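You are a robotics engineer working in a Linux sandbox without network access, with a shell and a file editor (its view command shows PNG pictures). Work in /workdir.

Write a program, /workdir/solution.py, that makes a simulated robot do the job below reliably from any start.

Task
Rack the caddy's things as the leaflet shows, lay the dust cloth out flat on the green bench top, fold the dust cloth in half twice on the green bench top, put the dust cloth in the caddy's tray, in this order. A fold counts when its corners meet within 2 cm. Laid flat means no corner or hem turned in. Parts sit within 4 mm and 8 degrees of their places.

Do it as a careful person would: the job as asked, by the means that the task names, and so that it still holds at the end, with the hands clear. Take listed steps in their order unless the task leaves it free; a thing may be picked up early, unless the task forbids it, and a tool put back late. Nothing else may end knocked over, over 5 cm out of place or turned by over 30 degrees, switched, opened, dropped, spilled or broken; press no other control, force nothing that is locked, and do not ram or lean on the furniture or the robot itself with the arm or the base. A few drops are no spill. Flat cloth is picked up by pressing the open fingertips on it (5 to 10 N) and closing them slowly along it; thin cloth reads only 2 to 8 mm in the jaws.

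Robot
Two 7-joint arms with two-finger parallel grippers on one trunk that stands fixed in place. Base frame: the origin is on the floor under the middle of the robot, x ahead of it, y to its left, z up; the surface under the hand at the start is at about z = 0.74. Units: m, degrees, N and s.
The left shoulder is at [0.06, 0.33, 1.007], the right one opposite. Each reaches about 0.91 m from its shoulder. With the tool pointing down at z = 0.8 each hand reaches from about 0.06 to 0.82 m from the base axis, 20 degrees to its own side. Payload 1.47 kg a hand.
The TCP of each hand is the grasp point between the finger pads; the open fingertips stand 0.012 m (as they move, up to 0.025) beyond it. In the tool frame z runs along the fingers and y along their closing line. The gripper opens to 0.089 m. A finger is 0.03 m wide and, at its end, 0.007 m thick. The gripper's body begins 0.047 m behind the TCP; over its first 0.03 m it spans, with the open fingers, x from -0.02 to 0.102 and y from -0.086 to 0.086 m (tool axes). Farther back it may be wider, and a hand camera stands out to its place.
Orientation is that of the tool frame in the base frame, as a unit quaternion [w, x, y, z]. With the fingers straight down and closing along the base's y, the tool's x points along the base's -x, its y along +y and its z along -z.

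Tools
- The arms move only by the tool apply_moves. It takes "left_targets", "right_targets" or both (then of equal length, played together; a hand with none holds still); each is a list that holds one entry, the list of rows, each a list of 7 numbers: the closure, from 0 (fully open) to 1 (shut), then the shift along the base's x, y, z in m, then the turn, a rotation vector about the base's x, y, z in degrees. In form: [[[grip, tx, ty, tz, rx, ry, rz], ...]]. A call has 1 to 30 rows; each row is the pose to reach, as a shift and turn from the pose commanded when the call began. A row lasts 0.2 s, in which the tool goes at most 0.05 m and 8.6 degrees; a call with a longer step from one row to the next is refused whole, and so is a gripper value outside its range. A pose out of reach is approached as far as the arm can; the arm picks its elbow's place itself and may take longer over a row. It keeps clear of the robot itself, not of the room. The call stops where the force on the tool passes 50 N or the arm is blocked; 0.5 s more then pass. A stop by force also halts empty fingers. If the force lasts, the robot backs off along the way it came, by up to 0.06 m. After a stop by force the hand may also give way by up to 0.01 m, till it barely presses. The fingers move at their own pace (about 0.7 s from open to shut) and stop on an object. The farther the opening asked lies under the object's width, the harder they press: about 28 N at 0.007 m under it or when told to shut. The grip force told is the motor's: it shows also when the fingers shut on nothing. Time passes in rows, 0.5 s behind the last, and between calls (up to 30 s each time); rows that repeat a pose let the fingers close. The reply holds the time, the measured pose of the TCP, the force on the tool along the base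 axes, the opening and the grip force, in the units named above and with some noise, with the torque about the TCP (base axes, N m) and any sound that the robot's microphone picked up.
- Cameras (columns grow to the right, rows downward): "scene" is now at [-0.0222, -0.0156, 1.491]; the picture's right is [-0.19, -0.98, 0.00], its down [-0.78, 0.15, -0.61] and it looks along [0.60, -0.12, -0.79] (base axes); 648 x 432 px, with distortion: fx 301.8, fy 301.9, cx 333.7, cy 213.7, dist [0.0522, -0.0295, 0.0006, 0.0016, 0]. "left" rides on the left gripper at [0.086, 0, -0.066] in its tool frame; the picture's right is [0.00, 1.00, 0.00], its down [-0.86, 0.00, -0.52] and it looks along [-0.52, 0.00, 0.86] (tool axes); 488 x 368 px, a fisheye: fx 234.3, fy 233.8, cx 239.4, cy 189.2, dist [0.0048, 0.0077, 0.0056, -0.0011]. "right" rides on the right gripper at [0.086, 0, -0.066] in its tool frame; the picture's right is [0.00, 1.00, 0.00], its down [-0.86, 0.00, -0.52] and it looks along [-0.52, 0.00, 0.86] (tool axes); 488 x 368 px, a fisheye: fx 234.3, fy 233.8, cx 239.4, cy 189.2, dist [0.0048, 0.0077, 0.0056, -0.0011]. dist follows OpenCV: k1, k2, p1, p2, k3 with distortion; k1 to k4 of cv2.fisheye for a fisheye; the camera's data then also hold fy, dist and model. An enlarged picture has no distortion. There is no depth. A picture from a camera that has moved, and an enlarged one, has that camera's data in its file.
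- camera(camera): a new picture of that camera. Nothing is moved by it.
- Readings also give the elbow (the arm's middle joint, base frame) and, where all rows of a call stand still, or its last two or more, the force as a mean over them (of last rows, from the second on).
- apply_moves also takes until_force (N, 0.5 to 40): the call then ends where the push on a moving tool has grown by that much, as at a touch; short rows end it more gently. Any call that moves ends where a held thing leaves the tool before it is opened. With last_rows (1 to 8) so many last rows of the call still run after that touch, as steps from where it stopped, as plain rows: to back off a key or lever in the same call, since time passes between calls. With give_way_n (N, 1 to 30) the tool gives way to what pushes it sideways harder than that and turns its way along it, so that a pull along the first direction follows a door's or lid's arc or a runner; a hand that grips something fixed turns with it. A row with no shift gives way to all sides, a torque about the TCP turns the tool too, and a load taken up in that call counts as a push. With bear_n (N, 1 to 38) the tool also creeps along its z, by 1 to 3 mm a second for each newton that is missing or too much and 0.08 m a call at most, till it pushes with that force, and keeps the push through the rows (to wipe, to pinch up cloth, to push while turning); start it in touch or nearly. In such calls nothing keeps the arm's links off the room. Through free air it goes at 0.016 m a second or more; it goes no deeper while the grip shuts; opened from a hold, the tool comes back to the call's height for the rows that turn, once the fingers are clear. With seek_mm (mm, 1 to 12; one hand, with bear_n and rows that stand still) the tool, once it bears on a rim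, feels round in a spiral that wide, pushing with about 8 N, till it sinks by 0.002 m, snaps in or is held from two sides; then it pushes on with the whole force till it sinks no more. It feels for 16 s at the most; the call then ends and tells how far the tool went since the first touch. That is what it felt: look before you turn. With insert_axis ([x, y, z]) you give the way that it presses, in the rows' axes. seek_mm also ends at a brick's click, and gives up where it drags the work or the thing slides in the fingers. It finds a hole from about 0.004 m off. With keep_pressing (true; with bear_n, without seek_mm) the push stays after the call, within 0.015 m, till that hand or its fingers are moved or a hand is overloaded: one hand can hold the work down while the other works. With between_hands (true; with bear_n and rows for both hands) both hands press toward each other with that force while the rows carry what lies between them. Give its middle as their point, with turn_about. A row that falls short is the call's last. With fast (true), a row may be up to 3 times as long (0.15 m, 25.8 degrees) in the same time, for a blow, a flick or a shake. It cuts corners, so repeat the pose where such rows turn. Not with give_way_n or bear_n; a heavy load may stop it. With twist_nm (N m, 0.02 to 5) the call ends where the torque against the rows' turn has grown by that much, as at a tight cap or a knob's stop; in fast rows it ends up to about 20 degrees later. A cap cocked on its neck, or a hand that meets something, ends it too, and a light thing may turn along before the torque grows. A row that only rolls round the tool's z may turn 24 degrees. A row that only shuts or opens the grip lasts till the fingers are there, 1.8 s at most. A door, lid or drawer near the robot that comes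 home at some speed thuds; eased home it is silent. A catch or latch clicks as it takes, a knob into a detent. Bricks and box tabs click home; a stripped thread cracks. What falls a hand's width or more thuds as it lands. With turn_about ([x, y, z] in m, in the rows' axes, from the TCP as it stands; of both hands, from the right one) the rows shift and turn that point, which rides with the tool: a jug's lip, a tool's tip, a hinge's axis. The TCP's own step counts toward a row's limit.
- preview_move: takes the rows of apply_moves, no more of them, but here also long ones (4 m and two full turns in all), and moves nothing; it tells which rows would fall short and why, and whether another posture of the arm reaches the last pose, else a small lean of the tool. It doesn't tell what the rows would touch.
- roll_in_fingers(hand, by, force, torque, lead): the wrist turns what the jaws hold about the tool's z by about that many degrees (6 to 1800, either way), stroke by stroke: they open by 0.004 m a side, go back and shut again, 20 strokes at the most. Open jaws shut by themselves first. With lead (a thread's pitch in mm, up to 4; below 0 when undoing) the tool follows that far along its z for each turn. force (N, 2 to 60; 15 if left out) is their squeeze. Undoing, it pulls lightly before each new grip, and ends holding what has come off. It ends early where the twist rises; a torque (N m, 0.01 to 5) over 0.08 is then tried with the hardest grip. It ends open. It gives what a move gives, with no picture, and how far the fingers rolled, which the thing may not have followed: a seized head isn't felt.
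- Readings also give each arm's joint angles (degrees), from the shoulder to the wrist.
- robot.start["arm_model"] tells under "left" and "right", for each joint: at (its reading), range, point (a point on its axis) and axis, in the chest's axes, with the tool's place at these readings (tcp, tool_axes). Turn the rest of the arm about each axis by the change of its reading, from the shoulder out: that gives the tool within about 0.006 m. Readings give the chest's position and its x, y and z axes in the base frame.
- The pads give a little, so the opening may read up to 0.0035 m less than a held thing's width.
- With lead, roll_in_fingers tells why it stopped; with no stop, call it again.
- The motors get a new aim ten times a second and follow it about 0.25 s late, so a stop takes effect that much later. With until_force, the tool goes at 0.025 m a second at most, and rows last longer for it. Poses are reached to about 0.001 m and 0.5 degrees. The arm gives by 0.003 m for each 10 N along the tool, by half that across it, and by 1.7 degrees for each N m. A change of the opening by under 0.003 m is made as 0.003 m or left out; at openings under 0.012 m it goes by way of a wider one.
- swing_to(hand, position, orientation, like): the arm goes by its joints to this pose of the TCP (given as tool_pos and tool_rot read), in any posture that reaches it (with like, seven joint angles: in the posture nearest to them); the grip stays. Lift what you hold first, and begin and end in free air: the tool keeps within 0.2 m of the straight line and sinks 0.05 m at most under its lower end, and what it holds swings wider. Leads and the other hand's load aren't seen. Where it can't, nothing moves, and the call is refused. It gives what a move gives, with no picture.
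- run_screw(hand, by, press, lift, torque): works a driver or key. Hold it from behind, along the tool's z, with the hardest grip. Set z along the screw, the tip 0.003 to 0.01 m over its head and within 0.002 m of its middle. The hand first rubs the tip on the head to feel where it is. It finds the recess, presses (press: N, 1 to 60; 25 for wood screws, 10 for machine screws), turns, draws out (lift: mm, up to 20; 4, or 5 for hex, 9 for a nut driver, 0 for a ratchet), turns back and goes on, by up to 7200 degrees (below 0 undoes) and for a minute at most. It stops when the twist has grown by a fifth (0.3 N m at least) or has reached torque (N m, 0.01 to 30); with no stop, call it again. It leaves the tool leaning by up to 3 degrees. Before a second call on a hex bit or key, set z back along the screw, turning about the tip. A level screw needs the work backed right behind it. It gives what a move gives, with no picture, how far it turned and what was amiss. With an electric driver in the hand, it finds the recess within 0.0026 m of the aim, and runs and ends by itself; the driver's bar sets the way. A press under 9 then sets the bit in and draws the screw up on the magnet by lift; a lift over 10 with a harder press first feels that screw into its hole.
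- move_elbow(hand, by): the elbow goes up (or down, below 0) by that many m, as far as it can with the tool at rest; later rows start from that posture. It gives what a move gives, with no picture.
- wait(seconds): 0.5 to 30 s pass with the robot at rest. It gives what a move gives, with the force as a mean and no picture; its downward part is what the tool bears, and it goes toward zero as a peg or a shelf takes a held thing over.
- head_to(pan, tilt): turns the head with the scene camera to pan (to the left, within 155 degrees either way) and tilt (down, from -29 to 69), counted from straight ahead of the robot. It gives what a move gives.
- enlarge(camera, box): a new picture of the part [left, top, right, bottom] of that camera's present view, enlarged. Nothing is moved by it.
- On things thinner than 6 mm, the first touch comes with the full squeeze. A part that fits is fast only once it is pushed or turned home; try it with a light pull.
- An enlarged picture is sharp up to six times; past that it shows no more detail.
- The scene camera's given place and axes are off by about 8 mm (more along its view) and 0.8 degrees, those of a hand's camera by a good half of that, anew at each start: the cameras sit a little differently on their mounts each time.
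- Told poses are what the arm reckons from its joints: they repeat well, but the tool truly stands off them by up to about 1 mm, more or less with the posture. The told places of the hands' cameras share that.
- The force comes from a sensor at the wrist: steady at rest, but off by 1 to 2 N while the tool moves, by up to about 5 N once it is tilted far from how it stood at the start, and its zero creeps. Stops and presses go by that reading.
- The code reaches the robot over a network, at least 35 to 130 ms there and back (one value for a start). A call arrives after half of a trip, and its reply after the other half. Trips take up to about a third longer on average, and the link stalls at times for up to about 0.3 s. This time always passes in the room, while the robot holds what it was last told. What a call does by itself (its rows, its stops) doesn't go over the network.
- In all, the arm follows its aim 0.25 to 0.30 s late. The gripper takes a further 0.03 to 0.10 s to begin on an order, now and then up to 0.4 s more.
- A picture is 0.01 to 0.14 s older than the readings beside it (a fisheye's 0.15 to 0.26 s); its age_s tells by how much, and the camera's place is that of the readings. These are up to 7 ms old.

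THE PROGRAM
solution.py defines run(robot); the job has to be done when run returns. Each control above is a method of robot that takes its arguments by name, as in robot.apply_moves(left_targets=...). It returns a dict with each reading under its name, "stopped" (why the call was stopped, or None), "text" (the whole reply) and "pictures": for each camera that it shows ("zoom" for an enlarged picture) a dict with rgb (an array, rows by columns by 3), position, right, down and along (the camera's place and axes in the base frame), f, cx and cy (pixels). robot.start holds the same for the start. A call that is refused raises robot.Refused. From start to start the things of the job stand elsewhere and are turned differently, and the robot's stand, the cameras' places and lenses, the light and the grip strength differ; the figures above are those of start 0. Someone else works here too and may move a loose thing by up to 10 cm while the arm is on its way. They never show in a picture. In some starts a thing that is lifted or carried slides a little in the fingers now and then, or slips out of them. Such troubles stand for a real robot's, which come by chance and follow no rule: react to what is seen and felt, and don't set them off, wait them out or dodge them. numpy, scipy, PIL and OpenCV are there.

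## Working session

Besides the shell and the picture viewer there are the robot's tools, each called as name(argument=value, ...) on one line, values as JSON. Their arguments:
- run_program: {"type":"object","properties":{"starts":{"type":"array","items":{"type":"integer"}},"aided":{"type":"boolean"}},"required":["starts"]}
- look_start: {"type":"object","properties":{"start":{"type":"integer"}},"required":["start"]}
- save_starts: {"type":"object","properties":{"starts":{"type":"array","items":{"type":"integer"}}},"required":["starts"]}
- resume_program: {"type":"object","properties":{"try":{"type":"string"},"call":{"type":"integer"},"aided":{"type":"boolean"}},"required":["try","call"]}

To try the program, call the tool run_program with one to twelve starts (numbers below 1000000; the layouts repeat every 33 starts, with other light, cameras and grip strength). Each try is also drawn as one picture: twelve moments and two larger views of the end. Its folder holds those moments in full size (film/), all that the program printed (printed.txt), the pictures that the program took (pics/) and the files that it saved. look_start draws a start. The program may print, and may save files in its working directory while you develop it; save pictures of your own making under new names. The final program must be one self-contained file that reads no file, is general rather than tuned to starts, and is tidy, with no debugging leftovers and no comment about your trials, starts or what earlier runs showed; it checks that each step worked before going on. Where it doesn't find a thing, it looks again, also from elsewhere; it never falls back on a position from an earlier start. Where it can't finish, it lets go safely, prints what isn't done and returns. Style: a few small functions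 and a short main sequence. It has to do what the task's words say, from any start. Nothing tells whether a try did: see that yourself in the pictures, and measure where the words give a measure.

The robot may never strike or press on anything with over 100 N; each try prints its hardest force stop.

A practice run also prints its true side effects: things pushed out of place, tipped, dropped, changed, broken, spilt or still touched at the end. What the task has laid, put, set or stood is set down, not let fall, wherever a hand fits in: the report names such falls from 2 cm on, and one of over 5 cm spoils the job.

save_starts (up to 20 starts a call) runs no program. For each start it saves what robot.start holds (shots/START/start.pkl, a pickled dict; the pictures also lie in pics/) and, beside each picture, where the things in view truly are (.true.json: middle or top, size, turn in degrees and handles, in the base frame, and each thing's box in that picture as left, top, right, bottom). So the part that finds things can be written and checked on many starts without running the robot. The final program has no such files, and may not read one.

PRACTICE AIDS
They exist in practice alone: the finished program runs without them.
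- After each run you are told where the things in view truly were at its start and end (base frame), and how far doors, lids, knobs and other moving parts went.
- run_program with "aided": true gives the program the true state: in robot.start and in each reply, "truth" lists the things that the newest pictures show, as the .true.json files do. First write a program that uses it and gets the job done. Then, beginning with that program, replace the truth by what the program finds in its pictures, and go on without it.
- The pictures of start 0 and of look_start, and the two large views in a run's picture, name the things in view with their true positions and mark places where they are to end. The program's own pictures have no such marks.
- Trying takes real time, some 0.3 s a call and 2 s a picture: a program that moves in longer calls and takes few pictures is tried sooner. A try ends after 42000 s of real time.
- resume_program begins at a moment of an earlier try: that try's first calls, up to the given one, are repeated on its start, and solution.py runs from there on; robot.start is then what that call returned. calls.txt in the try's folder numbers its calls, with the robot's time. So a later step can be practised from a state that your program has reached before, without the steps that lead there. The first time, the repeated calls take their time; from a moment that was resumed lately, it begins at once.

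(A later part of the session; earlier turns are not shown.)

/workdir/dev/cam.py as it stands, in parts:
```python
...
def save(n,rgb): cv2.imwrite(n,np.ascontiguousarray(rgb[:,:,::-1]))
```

run_program(starts=[99,125,109,120,128,130,112,117,104,129,110,101], aided=true)

```text
start 99: the program ran to its end; ended at 110 s after 74 calls; force stops 0; side effects: cd pad is still touched; picture: runs/017_start99/film.png
truly, at the start (base frame, m): blue tester pot middle [0.452, -0.427, 0.774], turned -7.0 degrees; green tester pot middle [0.47, -0.282, 0.774], turned -7.0 degrees; red tester pot middle [0.615, -0.3, 0.774], turned -7.0 degrees; roller sleeve middle [0.606, -0.373, 0.796], turned -97.0 degrees; roller sleeve middle [0.597, -0.445, 0.796], turned -97.0 degrees; yellow edging tape middle [0.539, -0.324, 0.758], turned -97.0 degrees; purple edging tape middle [0.529, -0.403, 0.758], turned -97.0 degrees; sanding sponge middle [0.461, -0.355, 0.783], turned 173.0 degrees; dust cloth middle [0.606, 0.198, 0.757], its own corners [[0.7, 0.323, 0.745], [0.493, 0.284, 0.745], [0.498, 0.08, 0.755], [0.723, 0.114, 0.745]], 43% lying open; green bench top top [0.721, -0.12, 0.74], turned -90.0 degrees; caddy's tray top [0.534, -0.364, 0.746], turned -97.0 degrees; paint caddy middle [0.59, -0.371, 0.775], turned -97.0 degrees; cloth tray middle [0.606, 0.196, 0.748], turned -81.0 degrees
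truly, at the end (base frame, m): blue tester pot middle [0.452, -0.427, 0.774], turned -7.0 degrees; green tester pot middle [0.47, -0.282, 0.774], turned -7.0 degrees; red tester pot middle [0.615, -0.3, 0.774], turned -7.0 degrees; roller sleeve middle [0.606, -0.373, 0.796], turned -97.0 degrees; roller sleeve middle [0.597, -0.445, 0.796], turned -97.0 degrees; yellow edging tape middle [0.74, -0.354, 0.778], turned -124.0 degrees; purple edging tape middle [0.74, -0.354, 0.802], turned -104.0 degrees; sanding sponge middle [0.734, -0.426, 0.801], turned -97.0 degrees; dust cloth middle [0.606, 0.198, 0.757], its own corners [[0.7, 0.323, 0.745], [0.493, 0.284, 0.745], [0.498, 0.08, 0.755], [0.723, 0.114, 0.745]], 43% lying open; green bench top top [0.721, -0.12, 0.74], turned -90.0 degrees; caddy's tray top [0.534, -0.364, 0.746], turned -97.0 degrees; paint caddy middle [0.59, -0.371, 0.775], turned -97.0 degrees; leaflet middle [0.898, -0.043, 0.873], turned -92.0 degrees

start 125: the program ran to its end; ended at 582 s after 282 calls; force stops 0; side effects: none; picture: runs/017_start125/film.png
truly, at the start (base frame, m): blue tester pot middle [0.507, -0.251, 0.774], turned 4.0 degrees; green tester pot middle [0.496, -0.105, 0.774], turned 4.0 degrees; red tester pot middle [0.642, -0.095, 0.774], turned 4.0 degrees; roller sleeve middle [0.647, -0.168, 0.796], turned -86.0 degrees; roller sleeve middle [0.652, -0.24, 0.796], turned -86.0 degrees; yellow edging tape middle [0.571, -0.133, 0.758], turned -86.0 degrees; purple edging tape middle [0.577, -0.213, 0.758], turned -86.0 degrees; sanding sponge middle [0.501, -0.178, 0.783], turned -176.0 degrees; dust cloth middle [0.643, 0.312, 0.757], its own corners [[0.699, 0.457, 0.745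], [0.51, 0.363, 0.745], [0.571, 0.168, 0.755], [0.778, 0.263, 0.745]], 43% lying open; green bench top top [0.721, 0.03, 0.74], turned -90.0 degrees; caddy's tray top [0.574, -0.173, 0.746], turned -86.0 degrees; paint caddy middle [0.631, -0.169, 0.775], turned -86.0 degrees; cloth tray middle [0.644, 0.31, 0.748], turned -65.0 degrees
truly, at the end (base frame, m): blue tester pot middle [0.455, -0.291, 0.774], turned 7.0 degrees; green tester pot middle [0.433, -0.143, 0.774], turned 5.0 degrees; red tester pot middle [0.582, -0.128, 0.774], turned 8.0 degrees; roller sleeve middle [0.606, -0.159, 0.783], turned -84.0 degrees; roller sleeve middle [0.603, -0.285, 0.796], turned -71.0 degrees; yellow edging tape middle [0.716, -0.152, 0.778], turned -107.0 degrees; purple edging tape middle [0.599, -0.245, 0.758], turned 61.0 degrees; sanding sponge middle [0.443, -0.217, 0.783], turned -174.0 degrees; dust cloth middle [0.643, 0.312, 0.757], its own corners [[0.699, 0.457, 0.745], [0.51, 0.363, 0.745], [0.571, 0.168, 0.755], [0.778, 0.263, 0.745]], 43% lying open; green bench top top [0.721, 0.03, 0.74], turned -90.0 degrees; caddy's tray top [0.518, -0.21, 0.746], turned -84.0 degrees; paint caddy middle [0.574, -0.204, 0.775], turned -84.0 degrees

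start 109: the program ran to its end; ended at 164 s after 96 calls; force stops 0; side effects: none; picture: runs/017_start109/film.png
truly, at the start (base frame, m): blue tester pot middle [0.452, -0.516, 0.774], turned -1.0 degrees; green tester pot middle [0.454, -0.37, 0.774], turned -1.0 degrees; red tester pot middle [0.6, -0.372, 0.774], turned -1.0 degrees; roller sleeve middle [0.599, -0.445, 0.796], turned -91.0 degrees; roller sleeve middle [0.598, -0.518, 0.796], turned -91.0 degrees; yellow edging tape middle [0.527, -0.404, 0.758], turned -91.0 degrees; purple edging tape middle [0.526, -0.484, 0.758], turned -91.0 degrees; sanding sponge middle [0.453, -0.443, 0.783], turned 179.0 degrees; dust cloth middle [0.587, 0.28, 0.757], its own corners [[0.711, 0.376, 0.745], [0.501, 0.393, 0.745], [0.452, 0.195, 0.755], [0.678, 0.169, 0.745]], 42% lying open; green bench top top [0.721, -0.02, 0.74], turned -90.0 degrees; caddy's tray top [0.526, -0.444, 0.746], turned -91.0 degrees; paint caddy middle [0.583, -0.445, 0.775], turned -91.0 degrees; cloth tray middle [0.587, 0.278, 0.748], turned -96.0 degrees; leaflet middle [0.862, -0.042, 0.873], turned -93.0 degrees
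truly, at the end (base frame, m): blue tester pot middle [0.439, -0.514, 0.774], turned -2.0 degrees; green tester pot middle [0.445, -0.367, 0.774], turned -2.0 degrees; red tester pot middle [0.591, -0.373, 0.774], turned -2.0 degrees; roller sleeve middle [0.588, -0.445, 0.796], turned -92.0 degrees; roller sleeve middle [0.585, -0.518, 0.796], turned -92.0 degrees; yellow edging tape middle [0.719, -0.412, 0.778], turned -44.0 degrees; purple edging tape middle [0.718, -0.413, 0.802], turned -80.0 degrees; sanding sponge middle [0.716, -0.49, 0.792], turned -92.0 degrees; dust cloth middle [0.587, 0.28, 0.757], its own corners [[0.711, 0.376, 0.745], [0.501, 0.393, 0.745], [0.452, 0.195, 0.755], [0.678, 0.169, 0.745]], 42% lying open; green bench top top [0.721, -0.02, 0.74], turned -90.0 degrees; caddy's tray top [0.514, -0.443, 0.746], turned -92.0 degrees; paint caddy middle [0.571, -0.445, 0.775], turned -92.0 degrees

start 120: the program ran to its end; ended at 153 s after 92 calls; force stops 0; side effects: none; picture: runs/017_start120/film.png
truly, at the start (base frame, m): blue tester pot middle [0.635, -0.641, 0.774], turned 32.0 degrees; green tester pot middle [0.556, -0.518, 0.774], turned 32.0 degrees; red tester pot middle [0.68, -0.44, 0.774], turned 32.0 degrees; roller sleeve middle [0.719, -0.501, 0.796], turned -58.0 degrees; roller sleeve middle [0.758, -0.563, 0.796], turned -58.0 degrees; yellow edging tape middle [0.636, -0.506, 0.758], turned -58.0 degrees; purple edging tape middle [0.679, -0.574, 0.758], turned -58.0 degrees; sanding sponge middle [0.595, -0.579, 0.783], turned -148.0 degrees; dust cloth middle [0.609, 0.321, 0.757], its own corners [[0.723, 0.427, 0.745], [0.513, 0.425, 0.745], [0.482, 0.224, 0.755], [0.71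, 0.219, 0.745]], 42% lying open; green bench top top [0.771, -0.02, 0.74], turned -90.0 degrees; caddy's tray top [0.657, -0.54, 0.746], turned -58.0 degrees
truly, at the end (base frame, m): blue tester pot middle [0.519, -0.639, 0.774], turned 41.0 degrees; green tester pot middle [0.403, -0.519, 0.774], turned 35.0 degrees; red tester pot middle [0.521, -0.439, 0.774], turned 34.0 degrees; roller sleeve middle [0.572, -0.498, 0.796], turned -53.0 degrees; roller sleeve middle [0.625, -0.555, 0.796], turned -49.0 degrees; yellow edging tape middle [0.657, -0.395, 0.778], turned -12.0 degrees; purple edging tape middle [0.657, -0.395, 0.802], turned -51.0 degrees; sanding sponge middle [0.7, -0.459, 0.791], turned -57.0 degrees; dust cloth middle [0.609, 0.321, 0.757], its own corners [[0.723, 0.427, 0.745], [0.513, 0.425, 0.745], [0.482, 0.224, 0.755], [0.71, 0.219, 0.745]], 42% lying open; green bench top top [0.771, -0.02, 0.74], turned -90.0 degrees; caddy's tray top [0.507, -0.537, 0.746], turned -57.0 degrees; paint caddy middle [0.554, -0.506, 0.775], turned -57.0 degrees

start 128: the program ran to its end; ended at 129 s after 72 calls; force stops 0; side effects: none; picture: runs/017_start128/film.png
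truly, at the start (base frame, m): blue tester pot middle [0.651, -0.517, 0.774], turned 36.0 degrees; green tester pot middle [0.566, -0.398, 0.774], turned 36.0 degrees; red tester pot middle [0.685, -0.313, 0.774], turned 36.0 degrees; roller sleeve middle [0.727, -0.372, 0.796], turned -54.0 degrees; roller sleeve middle [0.77, -0.432, 0.796], turned -54.0 degrees; yellow edging tape middle [0.644, -0.382, 0.758], turned -54.0 degrees; purple edging tape middle [0.691, -0.448, 0.758], turned -54.0 degrees; sanding sponge middle [0.609, -0.458, 0.783], turned -144.0 degrees; dust cloth middle [0.658, 0.351, 0.757], its own corners [[0.757, 0.471, 0.745], [0.549, 0.441, 0.745], [0.545, 0.237, 0.755], [0.772, 0.262, 0.745]], 43% lying open; green bench top top [0.821, 0.03, 0.74], turned -90.0 degrees; caddy's tray top [0.668, -0.415, 0.746], turned -54.0 degrees
truly, at the end (base frame, m): blue tester pot middle [0.562, -0.509, 0.774], turned 45.0 degrees; green tester pot middle [0.442, -0.402, 0.774], turned 40.0 degrees; red tester pot middle [0.558, -0.312, 0.774], turned 36.0 degrees; roller sleeve middle [0.605, -0.368, 0.796], turned -51.0 degrees; roller sleeve middle [0.658, -0.423, 0.796], turned -46.0 degrees; yellow edging tape middle [0.686, -0.262, 0.778], turned 0.0 degrees; purple edging tape middle [0.686, -0.262, 0.802], turned -36.0 degrees; sanding sponge middle [0.724, -0.317, 0.783], turned -54.0 degrees; dust cloth middle [0.658, 0.351, 0.757], its own corners [[0.757, 0.471, 0.745], [0.549, 0.441, 0.745], [0.545, 0.237, 0.755], [0.772, 0.262, 0.745]], 43% lying open; green bench top top [0.821, 0.03, 0.74], turned -90.0 degrees; caddy's tray top [0.542, -0.411, 0.746], turned -54.0 degrees; paint caddy middle [0.588, -0.377, 0.775], turned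 -54.0 degrees

start 130: the program ran to its end; ended at 151 s after 83 calls; force stops 0; side effects: none; picture: runs/017_start130/film.png
truly, at the start (base frame, m): blue tester pot middle [0.532, -0.045, 0.774], turned -59.0 degrees; green tester pot middle [0.657, 0.03, 0.774], turned -59.0 degrees; red tester pot middle [0.733, -0.095, 0.774], turned -59.0 degrees; roller sleeve middle [0.67, -0.132, 0.796], turned -149.0 degrees; roller sleeve middle [0.608, -0.17, 0.796], turned -149.0 degrees; yellow edging tape middle [0.667, -0.049, 0.758], turned -149.0 degrees; purple edging tape middle [0.598, -0.091, 0.758], turned -149.0 degrees; sanding sponge middle [0.595, -0.008, 0.783], turned 121.0 degrees; dust cloth middle [0.641, 0.324, 0.757], its own corners [[0.728, 0.454, 0.745], [0.523, 0.403, 0.745], [0.54, 0.2, 0.755], [0.763, 0.247, 0.745]], 43% lying open; green bench top top [0.771, 0.03, 0.74], turned -90.0 degrees; caddy's tray top [0.632, -0.07, 0.746], turned -149.0 degrees; paint caddy middle [0.662, -0.119, 0.775], turned -149.0 degrees; cloth tray middle [0.642, 0.322, 0.748], turned -77.0 degrees
truly, at the end (base frame, m): blue tester pot middle [0.456, -0.051, 0.774], turned -62.0 degrees; green tester pot middle [0.592, 0.018, 0.774], turned -64.0 degrees; red tester pot middle [0.656, -0.101, 0.774], turned -59.0 degrees; roller sleeve middle [0.592, -0.141, 0.796], turned -149.0 degrees; roller sleeve middle [0.528, -0.179, 0.796], turned -148.0 degrees; yellow edging tape middle [0.688, -0.235, 0.778], turned -179.0 degrees; purple edging tape middle [0.689, -0.233, 0.802], turned -159.0 degrees; sanding sponge middle [0.633, -0.269, 0.792], turned 32.0 degrees; dust cloth middle [0.641, 0.324, 0.757], its own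 corners [[0.728, 0.454, 0.745], [0.523, 0.403, 0.745], [0.54, 0.2, 0.755], [0.763, 0.247, 0.745]], 43% lying open; green bench top top [0.771, 0.03, 0.74], turned -90.0 degrees; caddy's tray top [0.553, -0.079, 0.746], turned -149.0 degrees; paint caddy middle [0.582, -0.128, 0.775], turned -149.0 degrees

start 112: the program ran to its end; ended at 184 s after 107 calls; force stops 0; side effects: none; picture: runs/017_start112/film.png
truly, at the start (base frame, m): blue tester pot middle [0.576, -0.315, 0.774], turned -71.0 degrees; green tester pot middle [0.714, -0.267, 0.774], turned -71.0 degrees; red tester pot middle [0.762, -0.405, 0.774], turned -71.0 degrees; roller sleeve middle [0.693, -0.429, 0.796], turned -161.0 degrees; roller sleeve middle [0.624, -0.453, 0.796], turned -161.0 degrees; yellow edging tape middle [0.707, -0.347, 0.758], turned -161.0 degrees; purple edging tape middle [0.631, -0.373, 0.758], turned -161.0 degrees; sanding sponge middle [0.645, -0.291, 0.783], turned 109.0 degrees; dust cloth middle [0.717, 0.252, 0.757], its own corners [[0.839, 0.35, 0.745], [0.629, 0.364, 0.745], [0.583, 0.165, 0.755], [0.81, 0.142, 0.745]], 43% lying open; green bench top top [0.821, -0.02, 0.74], turned -90.0 degrees; caddy's tray top [0.669, -0.36, 0.746], turned -161.0 degrees
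truly, at the end (base frame, m): blue tester pot middle [0.474, -0.312, 0.774], turned -74.0 degrees; green tester pot middle [0.633, -0.278, 0.774], turned -78.0 degrees; red tester pot middle [0.672, -0.406, 0.774], turned -71.0 degrees; roller sleeve middle [0.595, -0.43, 0.796], turned -161.0 degrees; roller sleeve middle [0.523, -0.455, 0.796], turned -160.0 degrees; yellow edging tape middle [0.669, -0.542, 0.778], turned 166.0 degrees; purple edging tape middle [0.671, -0.542, 0.802], turned -172.0 degrees; sanding sponge middle [0.606, -0.566, 0.792], turned 22.0 degrees; dust cloth middle [0.717, 0.252, 0.757], its own corners [[0.839, 0.35, 0.745], [0.629, 0.364, 0.745], [0.583, 0.165, 0.755], [0.81, 0.142, 0.745]], 43% lying open; green bench top top [0.821, -0.02, 0.74], turned -90.0 degrees; caddy's tray top [0.568, -0.361, 0.746], turned -161.0 degrees; paint caddy middle [0.587, -0.415, 0.775], turned -161.0 degrees

start 117: the program ran to its end; ended at 160 s after 98 calls; force stops 0; side effects: none; picture: runs/017_start117/film.png
truly, at the start (base frame, m): blue tester pot middle [0.545, -0.002, 0.774], turned -88.0 degrees; green tester pot middle [0.69, 0.004, 0.774], turned -88.0 degrees; red tester pot middle [0.697, -0.142, 0.774], turned -88.0 degrees; roller sleeve middle [0.624, -0.145, 0.796], turned -178.0 degrees; roller sleeve middle [0.551, -0.148, 0.796], turned -178.0 degrees; yellow edging tape middle [0.661, -0.07, 0.758], turned -178.0 degrees; purple edging tape middle [0.58, -0.074, 0.758], turned -178.0 degrees; sanding sponge middle [0.618, 0.001, 0.783], turned 92.0 degrees; dust cloth middle [0.691, 0.281, 0.757], its own corners [[0.827, 0.358, 0.745], [0.621, 0.404, 0.745], [0.546, 0.215, 0.755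], [0.766, 0.158, 0.745]], 42% lying open; green bench top top [0.821, 0.03, 0.74], turned -90.0 degrees; caddy's tray top [0.621, -0.072, 0.746], turned -178.0 degrees; cloth tray middle [0.691, 0.278, 0.748], turned -104.0 degrees; paint caddy middle [0.623, -0.129, 0.775], turned -178.0 degrees
truly, at the end (base frame, m): blue tester pot middle [0.521, -0.013, 0.774], turned -88.0 degrees; green tester pot middle [0.668, -0.006, 0.774], turned -88.0 degrees; red tester pot middle [0.674, -0.15, 0.774], turned -86.0 degrees; roller sleeve middle [0.6, -0.154, 0.796], turned -177.0 degrees; roller sleeve middle [0.527, -0.159, 0.796], turned -177.0 degrees; yellow edging tape middle [0.642, -0.284, 0.778], turned 154.0 degrees; purple edging tape middle [0.644, -0.283, 0.802], turned 175.0 degrees; sanding sponge middle [0.577, -0.286, 0.792], turned 3.0 degrees; dust cloth middle [0.691, 0.281, 0.757], its own corners [[0.827, 0.358, 0.745], [0.621, 0.404, 0.745], [0.546, 0.215, 0.755], [0.766, 0.158, 0.745]], 42% lying open; green bench top top [0.821, 0.03, 0.74], turned -90.0 degrees; caddy's tray top [0.596, -0.082, 0.746], turned -177.0 degrees; paint caddy middle [0.599, -0.139, 0.775], turned -177.0 degrees

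start 104: the program ran to its end; ended at 154 s after 89 calls; force stops 0; side effects: none; picture: runs/017_start104/film.png
truly, at the start (base frame, m): blue tester pot middle [0.785, -0.399, 0.774], turned 158.0 degrees; green tester pot middle [0.731, -0.534, 0.774], turned 158.0 degrees; red tester pot middle [0.595, -0.481, 0.774], turned 158.0 degrees; roller sleeve middle [0.622, -0.413, 0.796], turned 68.0 degrees; roller sleeve middle [0.649, -0.345, 0.796], turned 68.0 degrees; yellow edging tape middle [0.675, -0.477, 0.758], turned 68.0 degrees; purple edging tape middle [0.705, -0.402, 0.758], turned 68.0 degrees; sanding sponge middle [0.758, -0.467, 0.783], turned -22.0 degrees; dust cloth middle [0.604, 0.392, 0.757], its own corners [[0.714, 0.502, 0.745], [0.504, 0.492, 0.745], [0.481, 0.29, 0.755], [0.708, 0.293, 0.745]], 42% lying open; green bench top top [0.671, 0.03, 0.74], turned -90.0 degrees; caddy's tray top [0.69, -0.44, 0.746], turned 68.0 degrees
truly, at the end (base frame, m): blue tester pot middle [0.744, -0.4, 0.774], turned 160.0 degrees; green tester pot middle [0.701, -0.537, 0.774], turned 161.0 degrees; red tester pot middle [0.562, -0.488, 0.774], turned 161.0 degrees; roller sleeve middle [0.582, -0.418, 0.796], turned 70.0 degrees; roller sleeve middle [0.607, -0.349, 0.796], turned 69.0 degrees; yellow edging tape middle [0.445, -0.406, 0.778], turned 114.0 degrees; purple edging tape middle [0.447, -0.404, 0.802], turned 89.0 degrees; sanding sponge middle [0.475, -0.332, 0.792], turned 69.0 degrees; dust cloth middle [0.604, 0.392, 0.757], its own corners [[0.714, 0.502, 0.745], [0.504, 0.492, 0.745], [0.481, 0.29, 0.755], [0.708, 0.293, 0.745]], 42% lying open; green bench top top [0.671, 0.03, 0.74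], turned -90.0 degrees; caddy's tray top [0.65, -0.444, 0.746], turned 69.0 degrees; paint caddy middle [0.596, -0.423, 0.775], turned 69.0 degrees

start 129: the program ran to its end; ended at 149 s after 85 calls; force stops 0; side effects: none; picture: runs/017_start129/film.png
truly, at the start (base frame, m): blue tester pot middle [0.819, -0.493, 0.774], turned 131.0 degrees; green tester pot middle [0.709, -0.59, 0.774], turned 131.0 degrees; red tester pot middle [0.613, -0.48, 0.774], turned 131.0 degrees; roller sleeve middle [0.668, -0.432, 0.796], turned 41.0 degrees; roller sleeve middle [0.723, -0.384, 0.796], turned 41.0 degrees; yellow edging tape middle [0.686, -0.513, 0.758], turned 41.0 degrees; purple edging tape middle [0.746, -0.46, 0.758], turned 41.0 degrees; sanding sponge middle [0.764, -0.542, 0.783], turned -49.0 degrees; dust cloth middle [0.573, 0.283, 0.757], its own corners [[0.652, 0.418, 0.745], [0.451, 0.356, 0.745], [0.479, 0.154, 0.755], [0.698, 0.213, 0.745]], 43% lying open; green bench top top [0.671, 0.03, 0.74], turned -90.0 degrees; caddy's tray top [0.716, -0.487, 0.746], turned 41.0 degrees; cloth tray middle [0.573, 0.281, 0.748], turned -74.0 degrees; leaflet middle [0.883, 0.076, 0.873], turned -90.0 degrees
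truly, at the end (base frame, m): blue tester pot middle [0.733, -0.497, 0.774], turned 131.0 degrees; green tester pot middle [0.617, -0.591, 0.774], turned 133.0 degrees; red tester pot middle [0.522, -0.484, 0.774], turned 128.0 degrees; roller sleeve middle [0.581, -0.437, 0.796], turned 38.0 degrees; roller sleeve middle [0.641, -0.39, 0.796], turned 38.0 degrees; yellow edging tape middle [0.463, -0.36, 0.778], turned 87.0 degrees; purple edging tape middle [0.463, -0.36, 0.802], turned 59.0 degrees; sanding sponge middle [0.524, -0.312, 0.791], turned -140.0 degrees; dust cloth middle [0.573, 0.283, 0.757], its own corners [[0.652, 0.418, 0.745], [0.451, 0.356, 0.745], [0.479, 0.154, 0.755], [0.698, 0.213, 0.745]], 43% lying open; green bench top top [0.671, 0.03, 0.74], turned -90.0 degrees; caddy's tray top [0.623, -0.492, 0.746], turned 40.0 degrees; paint caddy middle [0.587, -0.449, 0.775], turned 40.0 degrees

start 110: the program ran to its end; ended at 143 s after 81 calls; force stops 0; side effects: none; picture: runs/017_start110/film.png
truly, at the start (base frame, m): blue tester pot middle [0.413, -0.173, 0.774], turned -38.0 degrees; green tester pot middle [0.502, -0.058, 0.774], turned -38.0 degrees; red tester pot middle [0.617, -0.147, 0.774], turned -38.0 degrees; roller sleeve middle [0.573, -0.205, 0.796], turned -128.0 degrees; roller sleeve middle [0.528, -0.262, 0.796], turned -128.0 degrees; yellow edging tape middle [0.539, -0.128, 0.758], turned -128.0 degrees; purple edging tape middle [0.49, -0.192, 0.758], turned -128.0 degrees; sanding sponge middle [0.457, -0.116, 0.783], turned 142.0 degrees; dust cloth middle [0.618, 0.216, 0.757], its own corners [[0.719, 0.336, 0.745], [0.51, 0.308, 0.745], [0.504, 0.105, 0.755], [0.731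, 0.127, 0.745]], 42% lying open; green bench top top [0.671, -0.02, 0.74], turned -90.0 degrees; caddy's tray top [0.515, -0.16, 0.746], turned -128.0 degrees; paint caddy middle [0.56, -0.195, 0.775], turned -128.0 degrees; cloth tray middle [0.619, 0.214, 0.748], turned -84.0 degrees
truly, at the end (base frame, m): blue tester pot middle [0.413, -0.173, 0.774], turned -38.0 degrees; green tester pot middle [0.502, -0.058, 0.774], turned -38.0 degrees; red tester pot middle [0.617, -0.147, 0.774], turned -38.0 degrees; roller sleeve middle [0.573, -0.205, 0.796], turned -128.0 degrees; roller sleeve middle [0.528, -0.262, 0.796], turned -128.0 degrees; yellow edging tape middle [0.697, -0.256, 0.778], turned -157.0 degrees; purple edging tape middle [0.699, -0.255, 0.802], turned -137.0 degrees; sanding sponge middle [0.657, -0.307, 0.792], turned 52.0 degrees; dust cloth middle [0.618, 0.216, 0.757], its own corners [[0.719, 0.336, 0.745], [0.51, 0.308, 0.745], [0.504, 0.105, 0.755], [0.731, 0.127, 0.745]], 42% lying open; green bench top top [0.671, -0.02, 0.74], turned -90.0 degrees; caddy's tray top [0.515, -0.16, 0.746], turned -128.0 degrees; paint caddy middle [0.56, -0.195, 0.775], turned -128.0 degrees; leaflet middle [0.885, -0.02, 0.873], turned -90.0 degrees

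start 101: the program ran to its end; ended at 166 s after 96 calls; force stops 0; side effects: none; picture: runs/017_start101/film.png
truly, at the start (base frame, m): blue tester pot middle [0.77, -0.357, 0.774], turned 174.0 degrees; green tester pot middle [0.755, -0.502, 0.774], turned 174.0 degrees; red tester pot middle [0.61, -0.487, 0.774], turned 174.0 degrees; roller sleeve middle [0.617, -0.414, 0.796], turned 84.0 degrees; roller sleeve middle [0.624, -0.342, 0.796], turned 84.0 degrees; yellow edging tape middle [0.686, -0.462, 0.758], turned 84.0 degrees; purple edging tape middle [0.694, -0.382, 0.758], turned 84.0 degrees; sanding sponge middle [0.762, -0.429, 0.783], turned -6.0 degrees; dust cloth middle [0.575, 0.127, 0.757], its own corners [[0.709, 0.207, 0.745], [0.502, 0.249, 0.745], [0.431, 0.058, 0.755], [0.652, 0.006, 0.745]], 43% lying open; green bench top top [0.721, -0.12, 0.74], turned -90.0 degrees; caddy's tray top [0.69, -0.422, 0.746], turned 84.0 degrees; cloth tray middle [0.575, 0.125, 0.748], turned -103.0 degrees; paint caddy middle [0.633, -0.416, 0.775], turned 84.0 degrees
truly, at the end (base frame, m): blue tester pot middle [0.743, -0.359, 0.774], turned 175.0 degrees; green tester pot middle [0.735, -0.503, 0.774], turned 176.0 degrees; red tester pot middle [0.59, -0.492, 0.774], turned 176.0 degrees; roller sleeve middle [0.592, -0.419, 0.796], turned 86.0 degrees; roller sleeve middle [0.598, -0.345, 0.796], turned 85.0 degrees; yellow edging tape middle [0.457, -0.443, 0.778], turned 54.0 degrees; purple edging tape middle [0.457, -0.442, 0.802], turned 70.0 degrees; sanding sponge middle [0.465, -0.371, 0.791], turned 85.0 degrees; dust cloth middle [0.575, 0.127, 0.757], its own corners [[0.709, 0.207, 0.745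], [0.502, 0.249, 0.745], [0.431, 0.058, 0.755], [0.652, 0.006, 0.745]], 43% lying open; green bench top top [0.721, -0.12, 0.74], turned -90.0 degrees; caddy's tray top [0.665, -0.425, 0.746], turned 85.0 degrees; paint caddy middle [0.608, -0.42, 0.775], turned 85.0 degrees; leaflet middle [0.935, -0.12, 0.873], turned -90.0 degrees
```

```bash
cd /workdir/runs; cut -c1-230 017_start109/log.txt | sed 's/, /,/g; s/ {}//; s/0\.\([0-9]\)/.\1/g' | tail -42; for d in 017_*; do echo $d $(grep FAILED $d/log.txt); done
```

```text
held [-.3875 -.7887] ('purple tape',.01,.62,.69) [ 1.0288 -.0044]
  truth purple tape off [-1.7 -1. ] top .882 tip .8668 tilt 0 yaw -79.0
insert (0,0) -.3 t=82.5 r:[.7166,-.4139,.7987] [-147.0,.0,.0] F[-.1,-.1,.4] T[.0,-.07,.01] w.0475 g16.0 
caddy [  .5132  -.4432 -91.7754] .9351
survey t 88.6 racked 2 loose 6 pu:.82/1.0 pu:.62/.69 pu:.84/1.0 sp?:.59/.83 sl?:.82/1.0 sl?:.79/1.0 bl?:.85/.86 gr?:.82/1.0 re?:.73/1.0
  cerr [-.8 -.2] .2 items bl(74,-72) gr(-74,-72) pu(-37,203) re(-73,75) ro(-1,74) ro(72,74) sa(1,-73) ye(-37,203)
  WRONG sponge .0038
take sponge room .0179 yaw -89.3766
  truth sponge off [-2.6 -1.6] top .821 tip .8902 tilt 0 yaw 178.0
gripped t=97.8 r:[.4383,-.4431,.806] [-181.0,-.0,.0] F[-.5,.0,-.2] T[.0,-.07,.0] w.0205 g7.5 
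put sponge room .027 yaw .0
carried t=102.3 r:[.7154,-.4789,.9191] [-92.0,.0,.0] F[-.6,-.1,-.1] T[.0,-.09,.0] w.0205 g8.0 
caddy [  .5129  -.4434 -91.8391] .8507
held None ('sponge',.01,.41,.5) [-.3074 -.4523]
  truth sponge off [ .4 -2.9] top .934 tip .9191 tilt 1 yaw -92.0
insert (0,0) 19.2 t=105.6 r:[.7158,-.4784,.8252] [-92.0,.0,.0] F[-.3,.1,-.2] T[-.03,-.05,.0] w.0205 g7.7 
insert [0.     .0015] 18.5 t=108.4 r:[.7155,-.4786,.8245] [-92.0,.0,.0] F[-.6,.2,-.4] T[-.04,-.08,.0] w.0205 g8.3 
insert [-0.     -.0015] 17.3 t=111.2 r:[.7156,-.4802,.8233] [-91.0,.0,.0] F[-.7,.0,-.2] T[-.01,-.1,.0] w.0205 g8.0 
insert [.0015 0.    ] 16.9 t=114.0 r:[.7171,-.4798,.8229] [-91.0,-.0,-.0] F[-.4,.1,-.2] T[-.03,-.06,.01] w.0205 g8.0 
insert [-.0015  0.    ] 2.1 t=116.5 r:[.7136,-.48,.8261] [-92.0,.0,-.0] F[-.6,.3,.0] T[-.04,-.07,.02] w.0205 g8.4 
insert [.003 0.   ] 15.6 t=119.3 r:[.7188,-.4798,.8216] [-92.0,-.0,-.0] F[-.3,.1,-.3] T[-.04,-.05,.02] w.0205 g8.2 
insert [.0021 .0021] 14.6 t=122.2 r:[.7178,-.4783,.8206] [-92.0,.0,.0] F[-.6,.1,-.3] T[-.03,-.1,.01] w.0205 g7.8 
insert [0.    .003] 13.6 t=125.2 r:[.7157,-.4769,.8196] [-92.0,-.0,.0] F[-.6,.2,-.4] T[-.05,-.09,.01] w.0205 g7.8 
insert [-.0021  .0021] 12.4 t=128.2 r:[.7138,-.4774,.8184] [-92.0,.0,.0] F[-.6,.1,-.3] T[-.07,-.09,.01] w.0205 g8.1 
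insert [-.003  0.   ] 19.8 t=13.8 r:[.713,-.4794,.8258] [-92.0,-.0,.0] F[-.1,.2,-.3] T[-.03,-.04,.0] w.0205 g8.4 
insert [-.0021 -.0021] 19.5 t=133.4 r:[.7136,-.4815,.8255] [-92.0,-.0,.0] F[-.4,.3,-.3] T[-.04,-.08,.02] w.0205 g8.3 
insert [-0.    -.003] 1.1 t=136.4 r:[.7151,-.4837,.8161] [-92.0,-.0,-.0] F[-.7,.3,.0] T[-.07,-.09,.01] w.0205 g7.7 
pressed 8.9 t=137.7 r:[.7159,-.4841,.8149] [-92.0,.0,-.0] F[-.4,.2,-.4] T[-.05,-.05,.0] w.0205 g7.8 
caddy [  .5129  -.4431 -91.8312] .8645
survey t 142.1 racked 2 loose 5 sp:.63/.58 sp:.41/.5 pu:.85/.93 sl?:.83/.95 sl?:.8/1.0 bl?:.86/.86 gr?:.83/1.0 re?:.75/1.0
  cerr [-1.1 -.1] .2 items bl(74,-72) gr(-74,-72) pu(-37,203) re(-73,75) ro(-1,74) ro(72,74) sa(40,204)T41 ye(-38,204)
caddy [  .5135  -.4436 -91.7626] .8387
survey t 149.8 racked 2 loose 5 pu:.85/1.0 sl?:.8/1.0 sl?:.73/1.0 bl?:.85/1.0 gr?:.82/1.0 re?:.8/.75
  cerr [-.5 -.6] .2 items bl(74,-72) gr(-74,-72) pu(-37,203) re(-73,75) ro(-1,74) ro(72,74) sa(40,204)T41 ye(-38,204)
caddy [  .5136  -.4433 -91.7544] .9318
survey t 154.8 racked 0 loose 5 sl?:.82/.97 sl?:.8/.97 bl?:.83/1.0 gr?:.82/1.0 re?:.8/.83
  cerr [-.4 -.3] .2 items bl(74,-72) gr(-74,-72) pu(-37,203) re(-73,75) ro(-1,74) ro(72,74) sa(40,204)T41 ye(-38,204)
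caddy [  .5132  -.4436 -91.7882] .7863
survey t 162.2 racked 2 loose 5 pu:.84/.9 sl?:.81/1.0 sl?:.75/.94 bl?:.52/.58 gr?:.82/1.0 re?:.71/1.0
  cerr [-.8 -.6] .2 items bl(74,-72) gr(-74,-72) pu(-37,203) re(-73,75) ro(-1,74) ro(72,74) sa(40,204)T41 ye(-38,204)
FAILED the sponge was not found
fail t=162.2 r:[.5684,-.4406,.9502] [-164.0,-.0,-.0] F[-.5,.4,-.4] T[-.06,-.07,.01] w.0889 g.0 
017_start101 FAILED the sponge was not found
017_start104 FAILED the sponge was not found
017_start109 FAILED the sponge was not found
017_start110 FAILED the sponge was not found
017_start112 FAILED the sponge was not found
017_start117 FAILED the sponge was not found
017_start120 FAILED the sponge was not found
017_start125 FAILED not all things could be racked
017_start128 FAILED the sponge was not found
017_start129 FAILED the sponge was not found
017_start130 FAILED the sponge was not found
017_start99 FAILED the sponge does not go into its place
```

```bash
cd /workdir/runs; for d in 017_*; do echo == $d; grep -A2 "take sponge" $d/log.txt | grep truth; grep -B1 -A3 "^held.*sponge" $d/log.txt | grep -E "held|truth|insert" | cut -c1-90; grep -E "^(wall|slid)" $d/log.txt | sed 's/, /,/g; s/ {}//; s/0\.\([0-9]\)/.\1/g'| cut -c1-160;  grep -A8 "^slid" $d/log.txt | grep cerr; done; ls 017_start109/pics | tr '\n' ' '
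```

```text
== 017_start101
  truth sponge off [-0.7 -3.7] top 0.821 tip 0.8891 tilt 0 yaw -5.0
held None ('sponge', 0.01, 0.41, 0.56) [0.1029 1.4137]
  truth sponge off [ 0.6 -0.6] top 0.934 tip 0.918 tilt 0 yaw 84.0
insert (0, 0) 19.5 t=117.0 r:[0.4635, -0.3795, 0.8255] [84.0, -0.0, 0.0] F[0.2, 0.4, -0.1]
insert [0.     0.0015] 18.2 t=119.6 r:[0.4641, -0.378, 0.8242] [84.0, -0.0, -0.0] F[0.1, 0
wall [ .1143 -.0214] shift [-.03  0.  ] lever -.105 t=35.3 r:[.7212,-.3104,.7627] [-6.0,-.0,.0] F[.1,1.7,.0] T[-.01,-.06,.21] w.0059 g27.8 
slid t=36.7 r:[.6931,-.3125,.7628] [-5.0,1.0,-.0] F[3.7,.7,.0] T[.02,-.18,.54] w.0059 g27.4 
  cerr [-2.  -1.5] -0.5 items bl(73,-72) gr(-72,-77) pu(40,-1) re(-73,69) ro(0,73) ro(74,74) sa(0,-72) ye(-40,-2)
== 017_start104
  truth sponge off [ 3.1 -0.6] top 0.821 tip 0.8897 tilt 0 yaw -20.0
held None ('sponge', 0.01, 0.44, 0.44) [-0.7856 -0.7592]
  truth sponge off [0.4 1.5] top 0.935 tip 0.9175 tilt 0 yaw 69.0
insert (0, 0) 17.5 t=102.8 r:[0.4703, -0.3434, 0.8235] [68.0, -0.0, 0.0] F[0.0, -0.2, -0.5
insert [0.     0.0015] 16.4 t=105.5 r:[0.4702, -0.3422, 0.8224] [69.0, 0.0, -0.0] F[0.0, 0
wall [ .1153 -.0209] shift [-.045  0.   ] lever -.078 t=33.3 r:[.7512,-.342,.762] [-22.0,-.0,.0] F[-.5,1.9,-.1] T[.03,.0,-.01] w.006 g27.7 
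slid t=35.7 r:[.7091,-.344,.7621] [-21.0,.0,-.0] F[3.2,.2,-.3] T[-.08,-.3,.43] w.006 g27.8 
  cerr [-1.3 -1.2] -0.2 items bl(75,-72) gr(-69,-81) pu(41,-1) re(-73,66) ro(0,73) ro(73,74) sa(1,-73) ye(-39,-5)
== 017_start109
  truth sponge off [-2.6 -1.6] top 0.821 tip 0.8902 tilt 0 yaw 178.0
held None ('sponge', 0.01, 0.41, 0.5) [-0.3074 -0.4523]
  truth sponge off [ 0.4 -2.9] top 0.934 tip 0.9191 tilt 1 yaw -92.0
insert (0, 0) 19.2 t=105.6 r:[0.7158, -0.4784, 0.8252] [-92.0, 0.0, 0.0] F[-0.3, 0.1, -0.2
insert [0.     0.0015] 18.5 t=108.4 r:[0.7155, -0.4786, 0.8245] [-92.0, 0.0, 0.0] F[-0.6, 
wall [ .115  -.0207] shift [-.015  0.   ] lever .114 t=36.6 r:[.5019,-.558,.7612] [-181.0,-.0,-.0] F[-.6,-.8,.2] T[-.03,.0,.05] w.0059 g28.2 
slid t=37.7 r:[.4881,-.5574,.7611] [-182.0,.0,.0] F[2.0,1.1,.0] T[-.02,-.17,-.39] w.0059 g27.9 
  cerr [-0.7 -0.5] 0.1 items bl(74,-72) gr(-74,-72) pu(40,0) re(-73,75) ro(-1,74) ro(72,74) sa(1,-73) ye(-40,2)
== 017_start110
  truth sponge off [-2.7  3.7] top 0.821 tip 0.8899 tilt 0 yaw 142.0
held None ('sponge', 0.01, 0.35, 0.44) [0.2678 0.5038]
  truth sponge off [2.4 3. ] top 0.933 tip 0.918 tilt 0 yaw 52.0
insert (0, 0) 19.6 t=93.9 r:[0.6573, -0.3063, 0.8256] [52.0, 0.0, 0.0] F[-0.1, -0.2, 0.3] 
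insert [0.     0.0015] 18.3 t=96.6 r:[0.6563, -0.3049, 0.8243] [52.0, -0.0, 0.0] F[0.0, -0
== 017_start112
  truth sponge off [-0.6  3. ] top 0.821 tip 0.8902 tilt 0 yaw 106.0
held None ('sponge', 0.01, 0.29, 0.42) [-0.2918  0.0527]
  truth sponge off [2.1 0.6] top 0.928 tip 0.9179 tilt 1 yaw 19.0
insert (0, 0) 25.4 t=119.1 r:[0.6069, -0.5622, 0.8314] [19.0, 0.0, -0.0] F[-0.1, -0.2, -0.
insert [0.     0.0015] 22.3 t=121.7 r:[0.6063, -0.5613, 0.8283] [19.0, -1.0, 0.0] F[-0.2, 
wall [.1148 .0207] shift [-.105  0.   ] lever .003 t=35.0 r:[.5663,-.4166,.7615] [109.0,-.0,-.0] F[.7,-.2,.0] T[-.04,.0,-.04] w.0059 g27.5 
slid t=39.9 r:[.4658,-.4169,.7623] [109.0,.0,-.0] F[4.4,-.2,-.3] T[.04,-.05,-.02] w.0059 g27.8 
  cerr [-0.1  0.2] 0.3 items bl(73,-77) gr(-88,-57) pu(38,2) re(-84,76) ro(-3,74) ro(73,74) sa(-3,-71) ye(-49,7)
== 017_start117
  truth sponge off [1.1 3.8] top 0.821 tip 0.8893 tilt 0 yaw 93.0
held None ('sponge', 0.01, 0.4, 0.19) [-0.1439 -1.078 ]
  truth sponge off [1.9 0.2] top 0.933 tip 0.918 tilt 1 yaw 3.0
insert (0, 0) 20.0 t=101.8 r:[0.5761, -0.2839, 0.826] [3.0, 0.0, 0.0] F[-0.3, 0.0, -0.4] T
insert [0.     0.0015] 20.3 t=104.2 r:[0.5761, -0.2822, 0.8263] [3.0, 0.0, 0.0] F[-0.1, 0.
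wall [.1141 .0219] shift [-.025 -.015] lever -.086 t=35.5 r:[.5061,-.0967,.7623] [92.0,.0,.0] F[-1.0,-2.5,.0] T[.17,.03,.06] w.0061 g28.3 
slid t=36.8 r:[.4825,-.1084,.7624] [93.0,.0,.0] F[2.4,2.0,-.1] T[-.16,-.06,.33] w.0061 g27.4 
  cerr [-0.9  1.5] 0.4 items bl(71,-73) gr(-77,-72) pu(39,0) re(-75,72) ro(-1,72) ro(73,73) sa(-1,-72) ye(-42,-1)
== 017_start120
  truth sponge off [-1.5 -4.8] top 0.821 tip 0.8895 tilt 0 yaw -140.0
held None ('sponge', 0.01, 0.29, 0.08) [0.8361 0.3027]
  truth sponge off [ 2.3 -3.4] top 0.932 tip 0.9173 tilt 1 yaw -57.0
insert (0, 0) 19.3 t=101.9 r:[0.6926, -0.4529, 0.8253] [-57.0, 0.0, -0.0] F[0.1, -0.1, -0.
insert [0.     0.0015] 18.1 t=104.5 r:[0.6925, -0.4512, 0.8241] [-57.0, -0.0, 0.0] F[0.0, 
wall [-.1146 -.021 ] shift [-.155  0.   ] lever -.055 t=32.7 r:[.5773,-.4549,.762] [-148.0,.0,-.0] F[.2,.0,.2] T[.03,-.03,.0] w.0059 g27.3 
slid t=4.3 r:[.4235,-.4546,.762] [-147.0,.0,.0] F[3.3,.1,-.1] T[.23,-.25,.29] w.0059 g28.0 
  cerr [-0.8 -1.2] 0.2 items bl(92,-46) gr(-72,-77) pu(52,19) re(-75,65) ro(3,76) ro(79,89) sa(4,-68) ye(-36,4)
== 017_start125
wall [-.1143  .0204] shift [-.065 -.035] lever -.119 t=33.2 r:[.5872,-.0563,.7626] [184.0,.0,-.0] F[.1,1.7,.9] T[.03,.06,-.11] w.006 g27.8 
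slid t=35.5 r:[.5233,-.0927,.7618] [186.0,.0,-.0] F[3.5,2.3,.4] T[.02,-.01,.67] w.006 g27.3 
  cerr [ 0.8 -0.2] 0.2 items bl(74,-71) gr(-76,-78) pu(42,3) re(-74,72) ro(0,74) ro(73,78) sa(-1,-75) ye(-40,0)
== 017_start128
  truth sponge off [-3.   1.3] top 0.821 tip 0.8899 tilt 0 yaw -137.0
held None ('sponge', 0.01, 0.37, 0.44) [-0.336   2.1716]
  truth sponge off [ 0. -1.] top 0.934 tip 0.9177 tilt 1 yaw -54.0
insert (0, 0) 0.0 t=102.8 r:[0.7245, -0.3177, 0.806] [-54.0, -0.0, -0.0] F[-0.1, 0.1, 0.6]
wall [-.1147 -.0187] shift [-.13  0.  ] lever -.050 t=32.8 r:[.5831,-.3332,.7613] [-144.0,.0,.0] F[.9,-.5,.2] T[.01,.06,.01] w.0061 g28.2 
slid t=38.6 r:[.4552,-.3319,.7633] [-144.0,.0,.0] F[3.5,.0,.5] T[.19,-.17,.23] w.0061 g27.6 
  cerr [-0.8  0.4] -0.4 items bl(91,-41) gr(-66,-76) pu(51,17) re(-71,71) ro(2,76) ro(78,87) sa(7,-68) ye(-34,5)
== 017_start129
  truth sponge off [-1.5  1.3] top 0.821 tip 0.8899 tilt 0 yaw -50.0
held None ('sponge', 0.01, 0.39, 0.47) [-0.9738  0.0587]
  truth sponge off [1.2 1.7] top 0.932 tip 0.9176 tilt 0 yaw -139.0
insert (0, 0) 18.7 t=102.2 r:[0.5148, -0.3182, 0.8247] [40.0, -0.0, 0.0] F[-0.3, -0.5, -0.
insert [0.     0.0015] 17.0 t=104.9 r:[0.5144, -0.3162, 0.823] [40.0, -0.0, 0.0] F[-0.5, -
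wall [-.1148  .0208] shift [-.095  0.   ] lever .103 t=33.5 r:[.615,-.5465,.762] [-49.0,-.0,-.0] F[-1.0,2.3,.3] T[-.02,-.15,-.16] w.006 g27.8 
slid t=36.1 r:[.5212,-.5491,.7621] [-5.0,.0,-.0] F[2.9,-.1,.2] T[.01,-.11,-.45] w.006 g28.2 
  cerr [-0.4 -0.5] 0.2 items bl(81,-75) gr(-68,-72) pu(46,-3) re(-72,71) ro(3,69) ro(79,67) sa(3,-71) ye(-38,-1)
== 017_start130
  truth sponge off [0.3 1.5] top 0.821 tip 0.8898 tilt 0 yaw 120.0
held None ('sponge', 0.01, 0.38, 0.22) [-0.7721 -0.188 ]
  truth sponge off [1.  0.4] top 0.932 tip 0.9175 tilt 0 yaw 32.0
insert (0, 0) 19.7 t=105.4 r:[0.63, -0.2696, 0.8257] [31.0, 0.0, 0.0] F[-0.1, 0.2, -0.3] T
insert [0.     0.0015] 16.6 t=108.3 r:[0.6312, -0.2686, 0.8226] [32.0, 0.0, 0.0] F[-0.1, 0
wall [.116  .0008] shift [-.08  -.005] lever .003 t=35.8 r:[.5328,-.1312,.7623] [121.0,.0,-.0] F[2.5,1.0,.3] T[-.03,-.08,-.17] w.0061 g27.4 
slid t=39.9 r:[.4534,-.1377,.762] [121.0,.0,.0] F[4.3,.1,.1] T[-.05,-.03,.0] w.0061 g28.0 
  cerr [-2.7 -1.9] 0.4 items bl(69,-74) gr(-83,-63) pu(38,2) re(-77,72) ro(-1,73) ro(73,73) sa(-3,-72) ye(-45,4)
== 017_start99
  truth sponge off [ 3.1 -4.4] top 0.821 tip 0.89 tilt 0 yaw 173.0
held [-1.9926 -4.9776] ('sponge', 0.01, 0.45, 0.5) [-0.4347 -1.3537]
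  truth sponge off [0.2 3. ] top 0.933 tip 0.9175 tilt 0 yaw -97.0
insert (0, 0) 19.8 t=79.6 r:[0.7336, -0.4183, 0.8258] [83.0, -0.0, 0.0] F[0.0, 0.0, 0.6] T
insert [0.     0.0015] 19.6 t=82.0 r:[0.7329, -0.4169, 0.8256] [84.0, 0.0, 0.0] F[-0.3, -0
000_left.json 000_left.png 000_right.json 000_right.png 000_scene.json 000_scene.png 005_scene.json 005_scene.png 008_right.json 008_right.png 011_right.json 011_right.png 015_right.json 015_right.png 018_right.json 018_right.png 020_right.json 020_right.png 030_right.json 030_right.png 033_right.json 033_right.png 039_right.json 039_right.png 046_right.json 046_right.png 049_right.json 049_right.png 055_right.json 055_right.png 062_right.json 062_right.png 065_right.json 065_right.png 071_right.json 071_right.png 105_right.json 105_right.png 109_right.json 109_right.png 111_right.json 111_right.png 115_right.json 115_right.png 116_scene.json 116_scene.png 117_right.json 117_right.png 
```

```bash
cd /workdir/dev; python3 -c "
from PIL import Image
import glob
L=[]
for s,ns in ((109,(65,71,105)),):
    L+=[f'/workdir/runs/017_start{s}/pics/{n:03d}_right.png' for n in ns]
L.append('/workdir/runs/017_start109/pics/062_right.png')
im=Image.new('RGB',(488*2*2//1,368*2*2//1))
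for i,p in enumerate(L): im.paste(Image.open(p).resize((976,736),Image.LANCZOS),(976*(i%2),736*(i//2)))
im.resize((1464,1104),Image.LANCZOS).save('/tmp/a.png')
"
```

```text
(no output)
```

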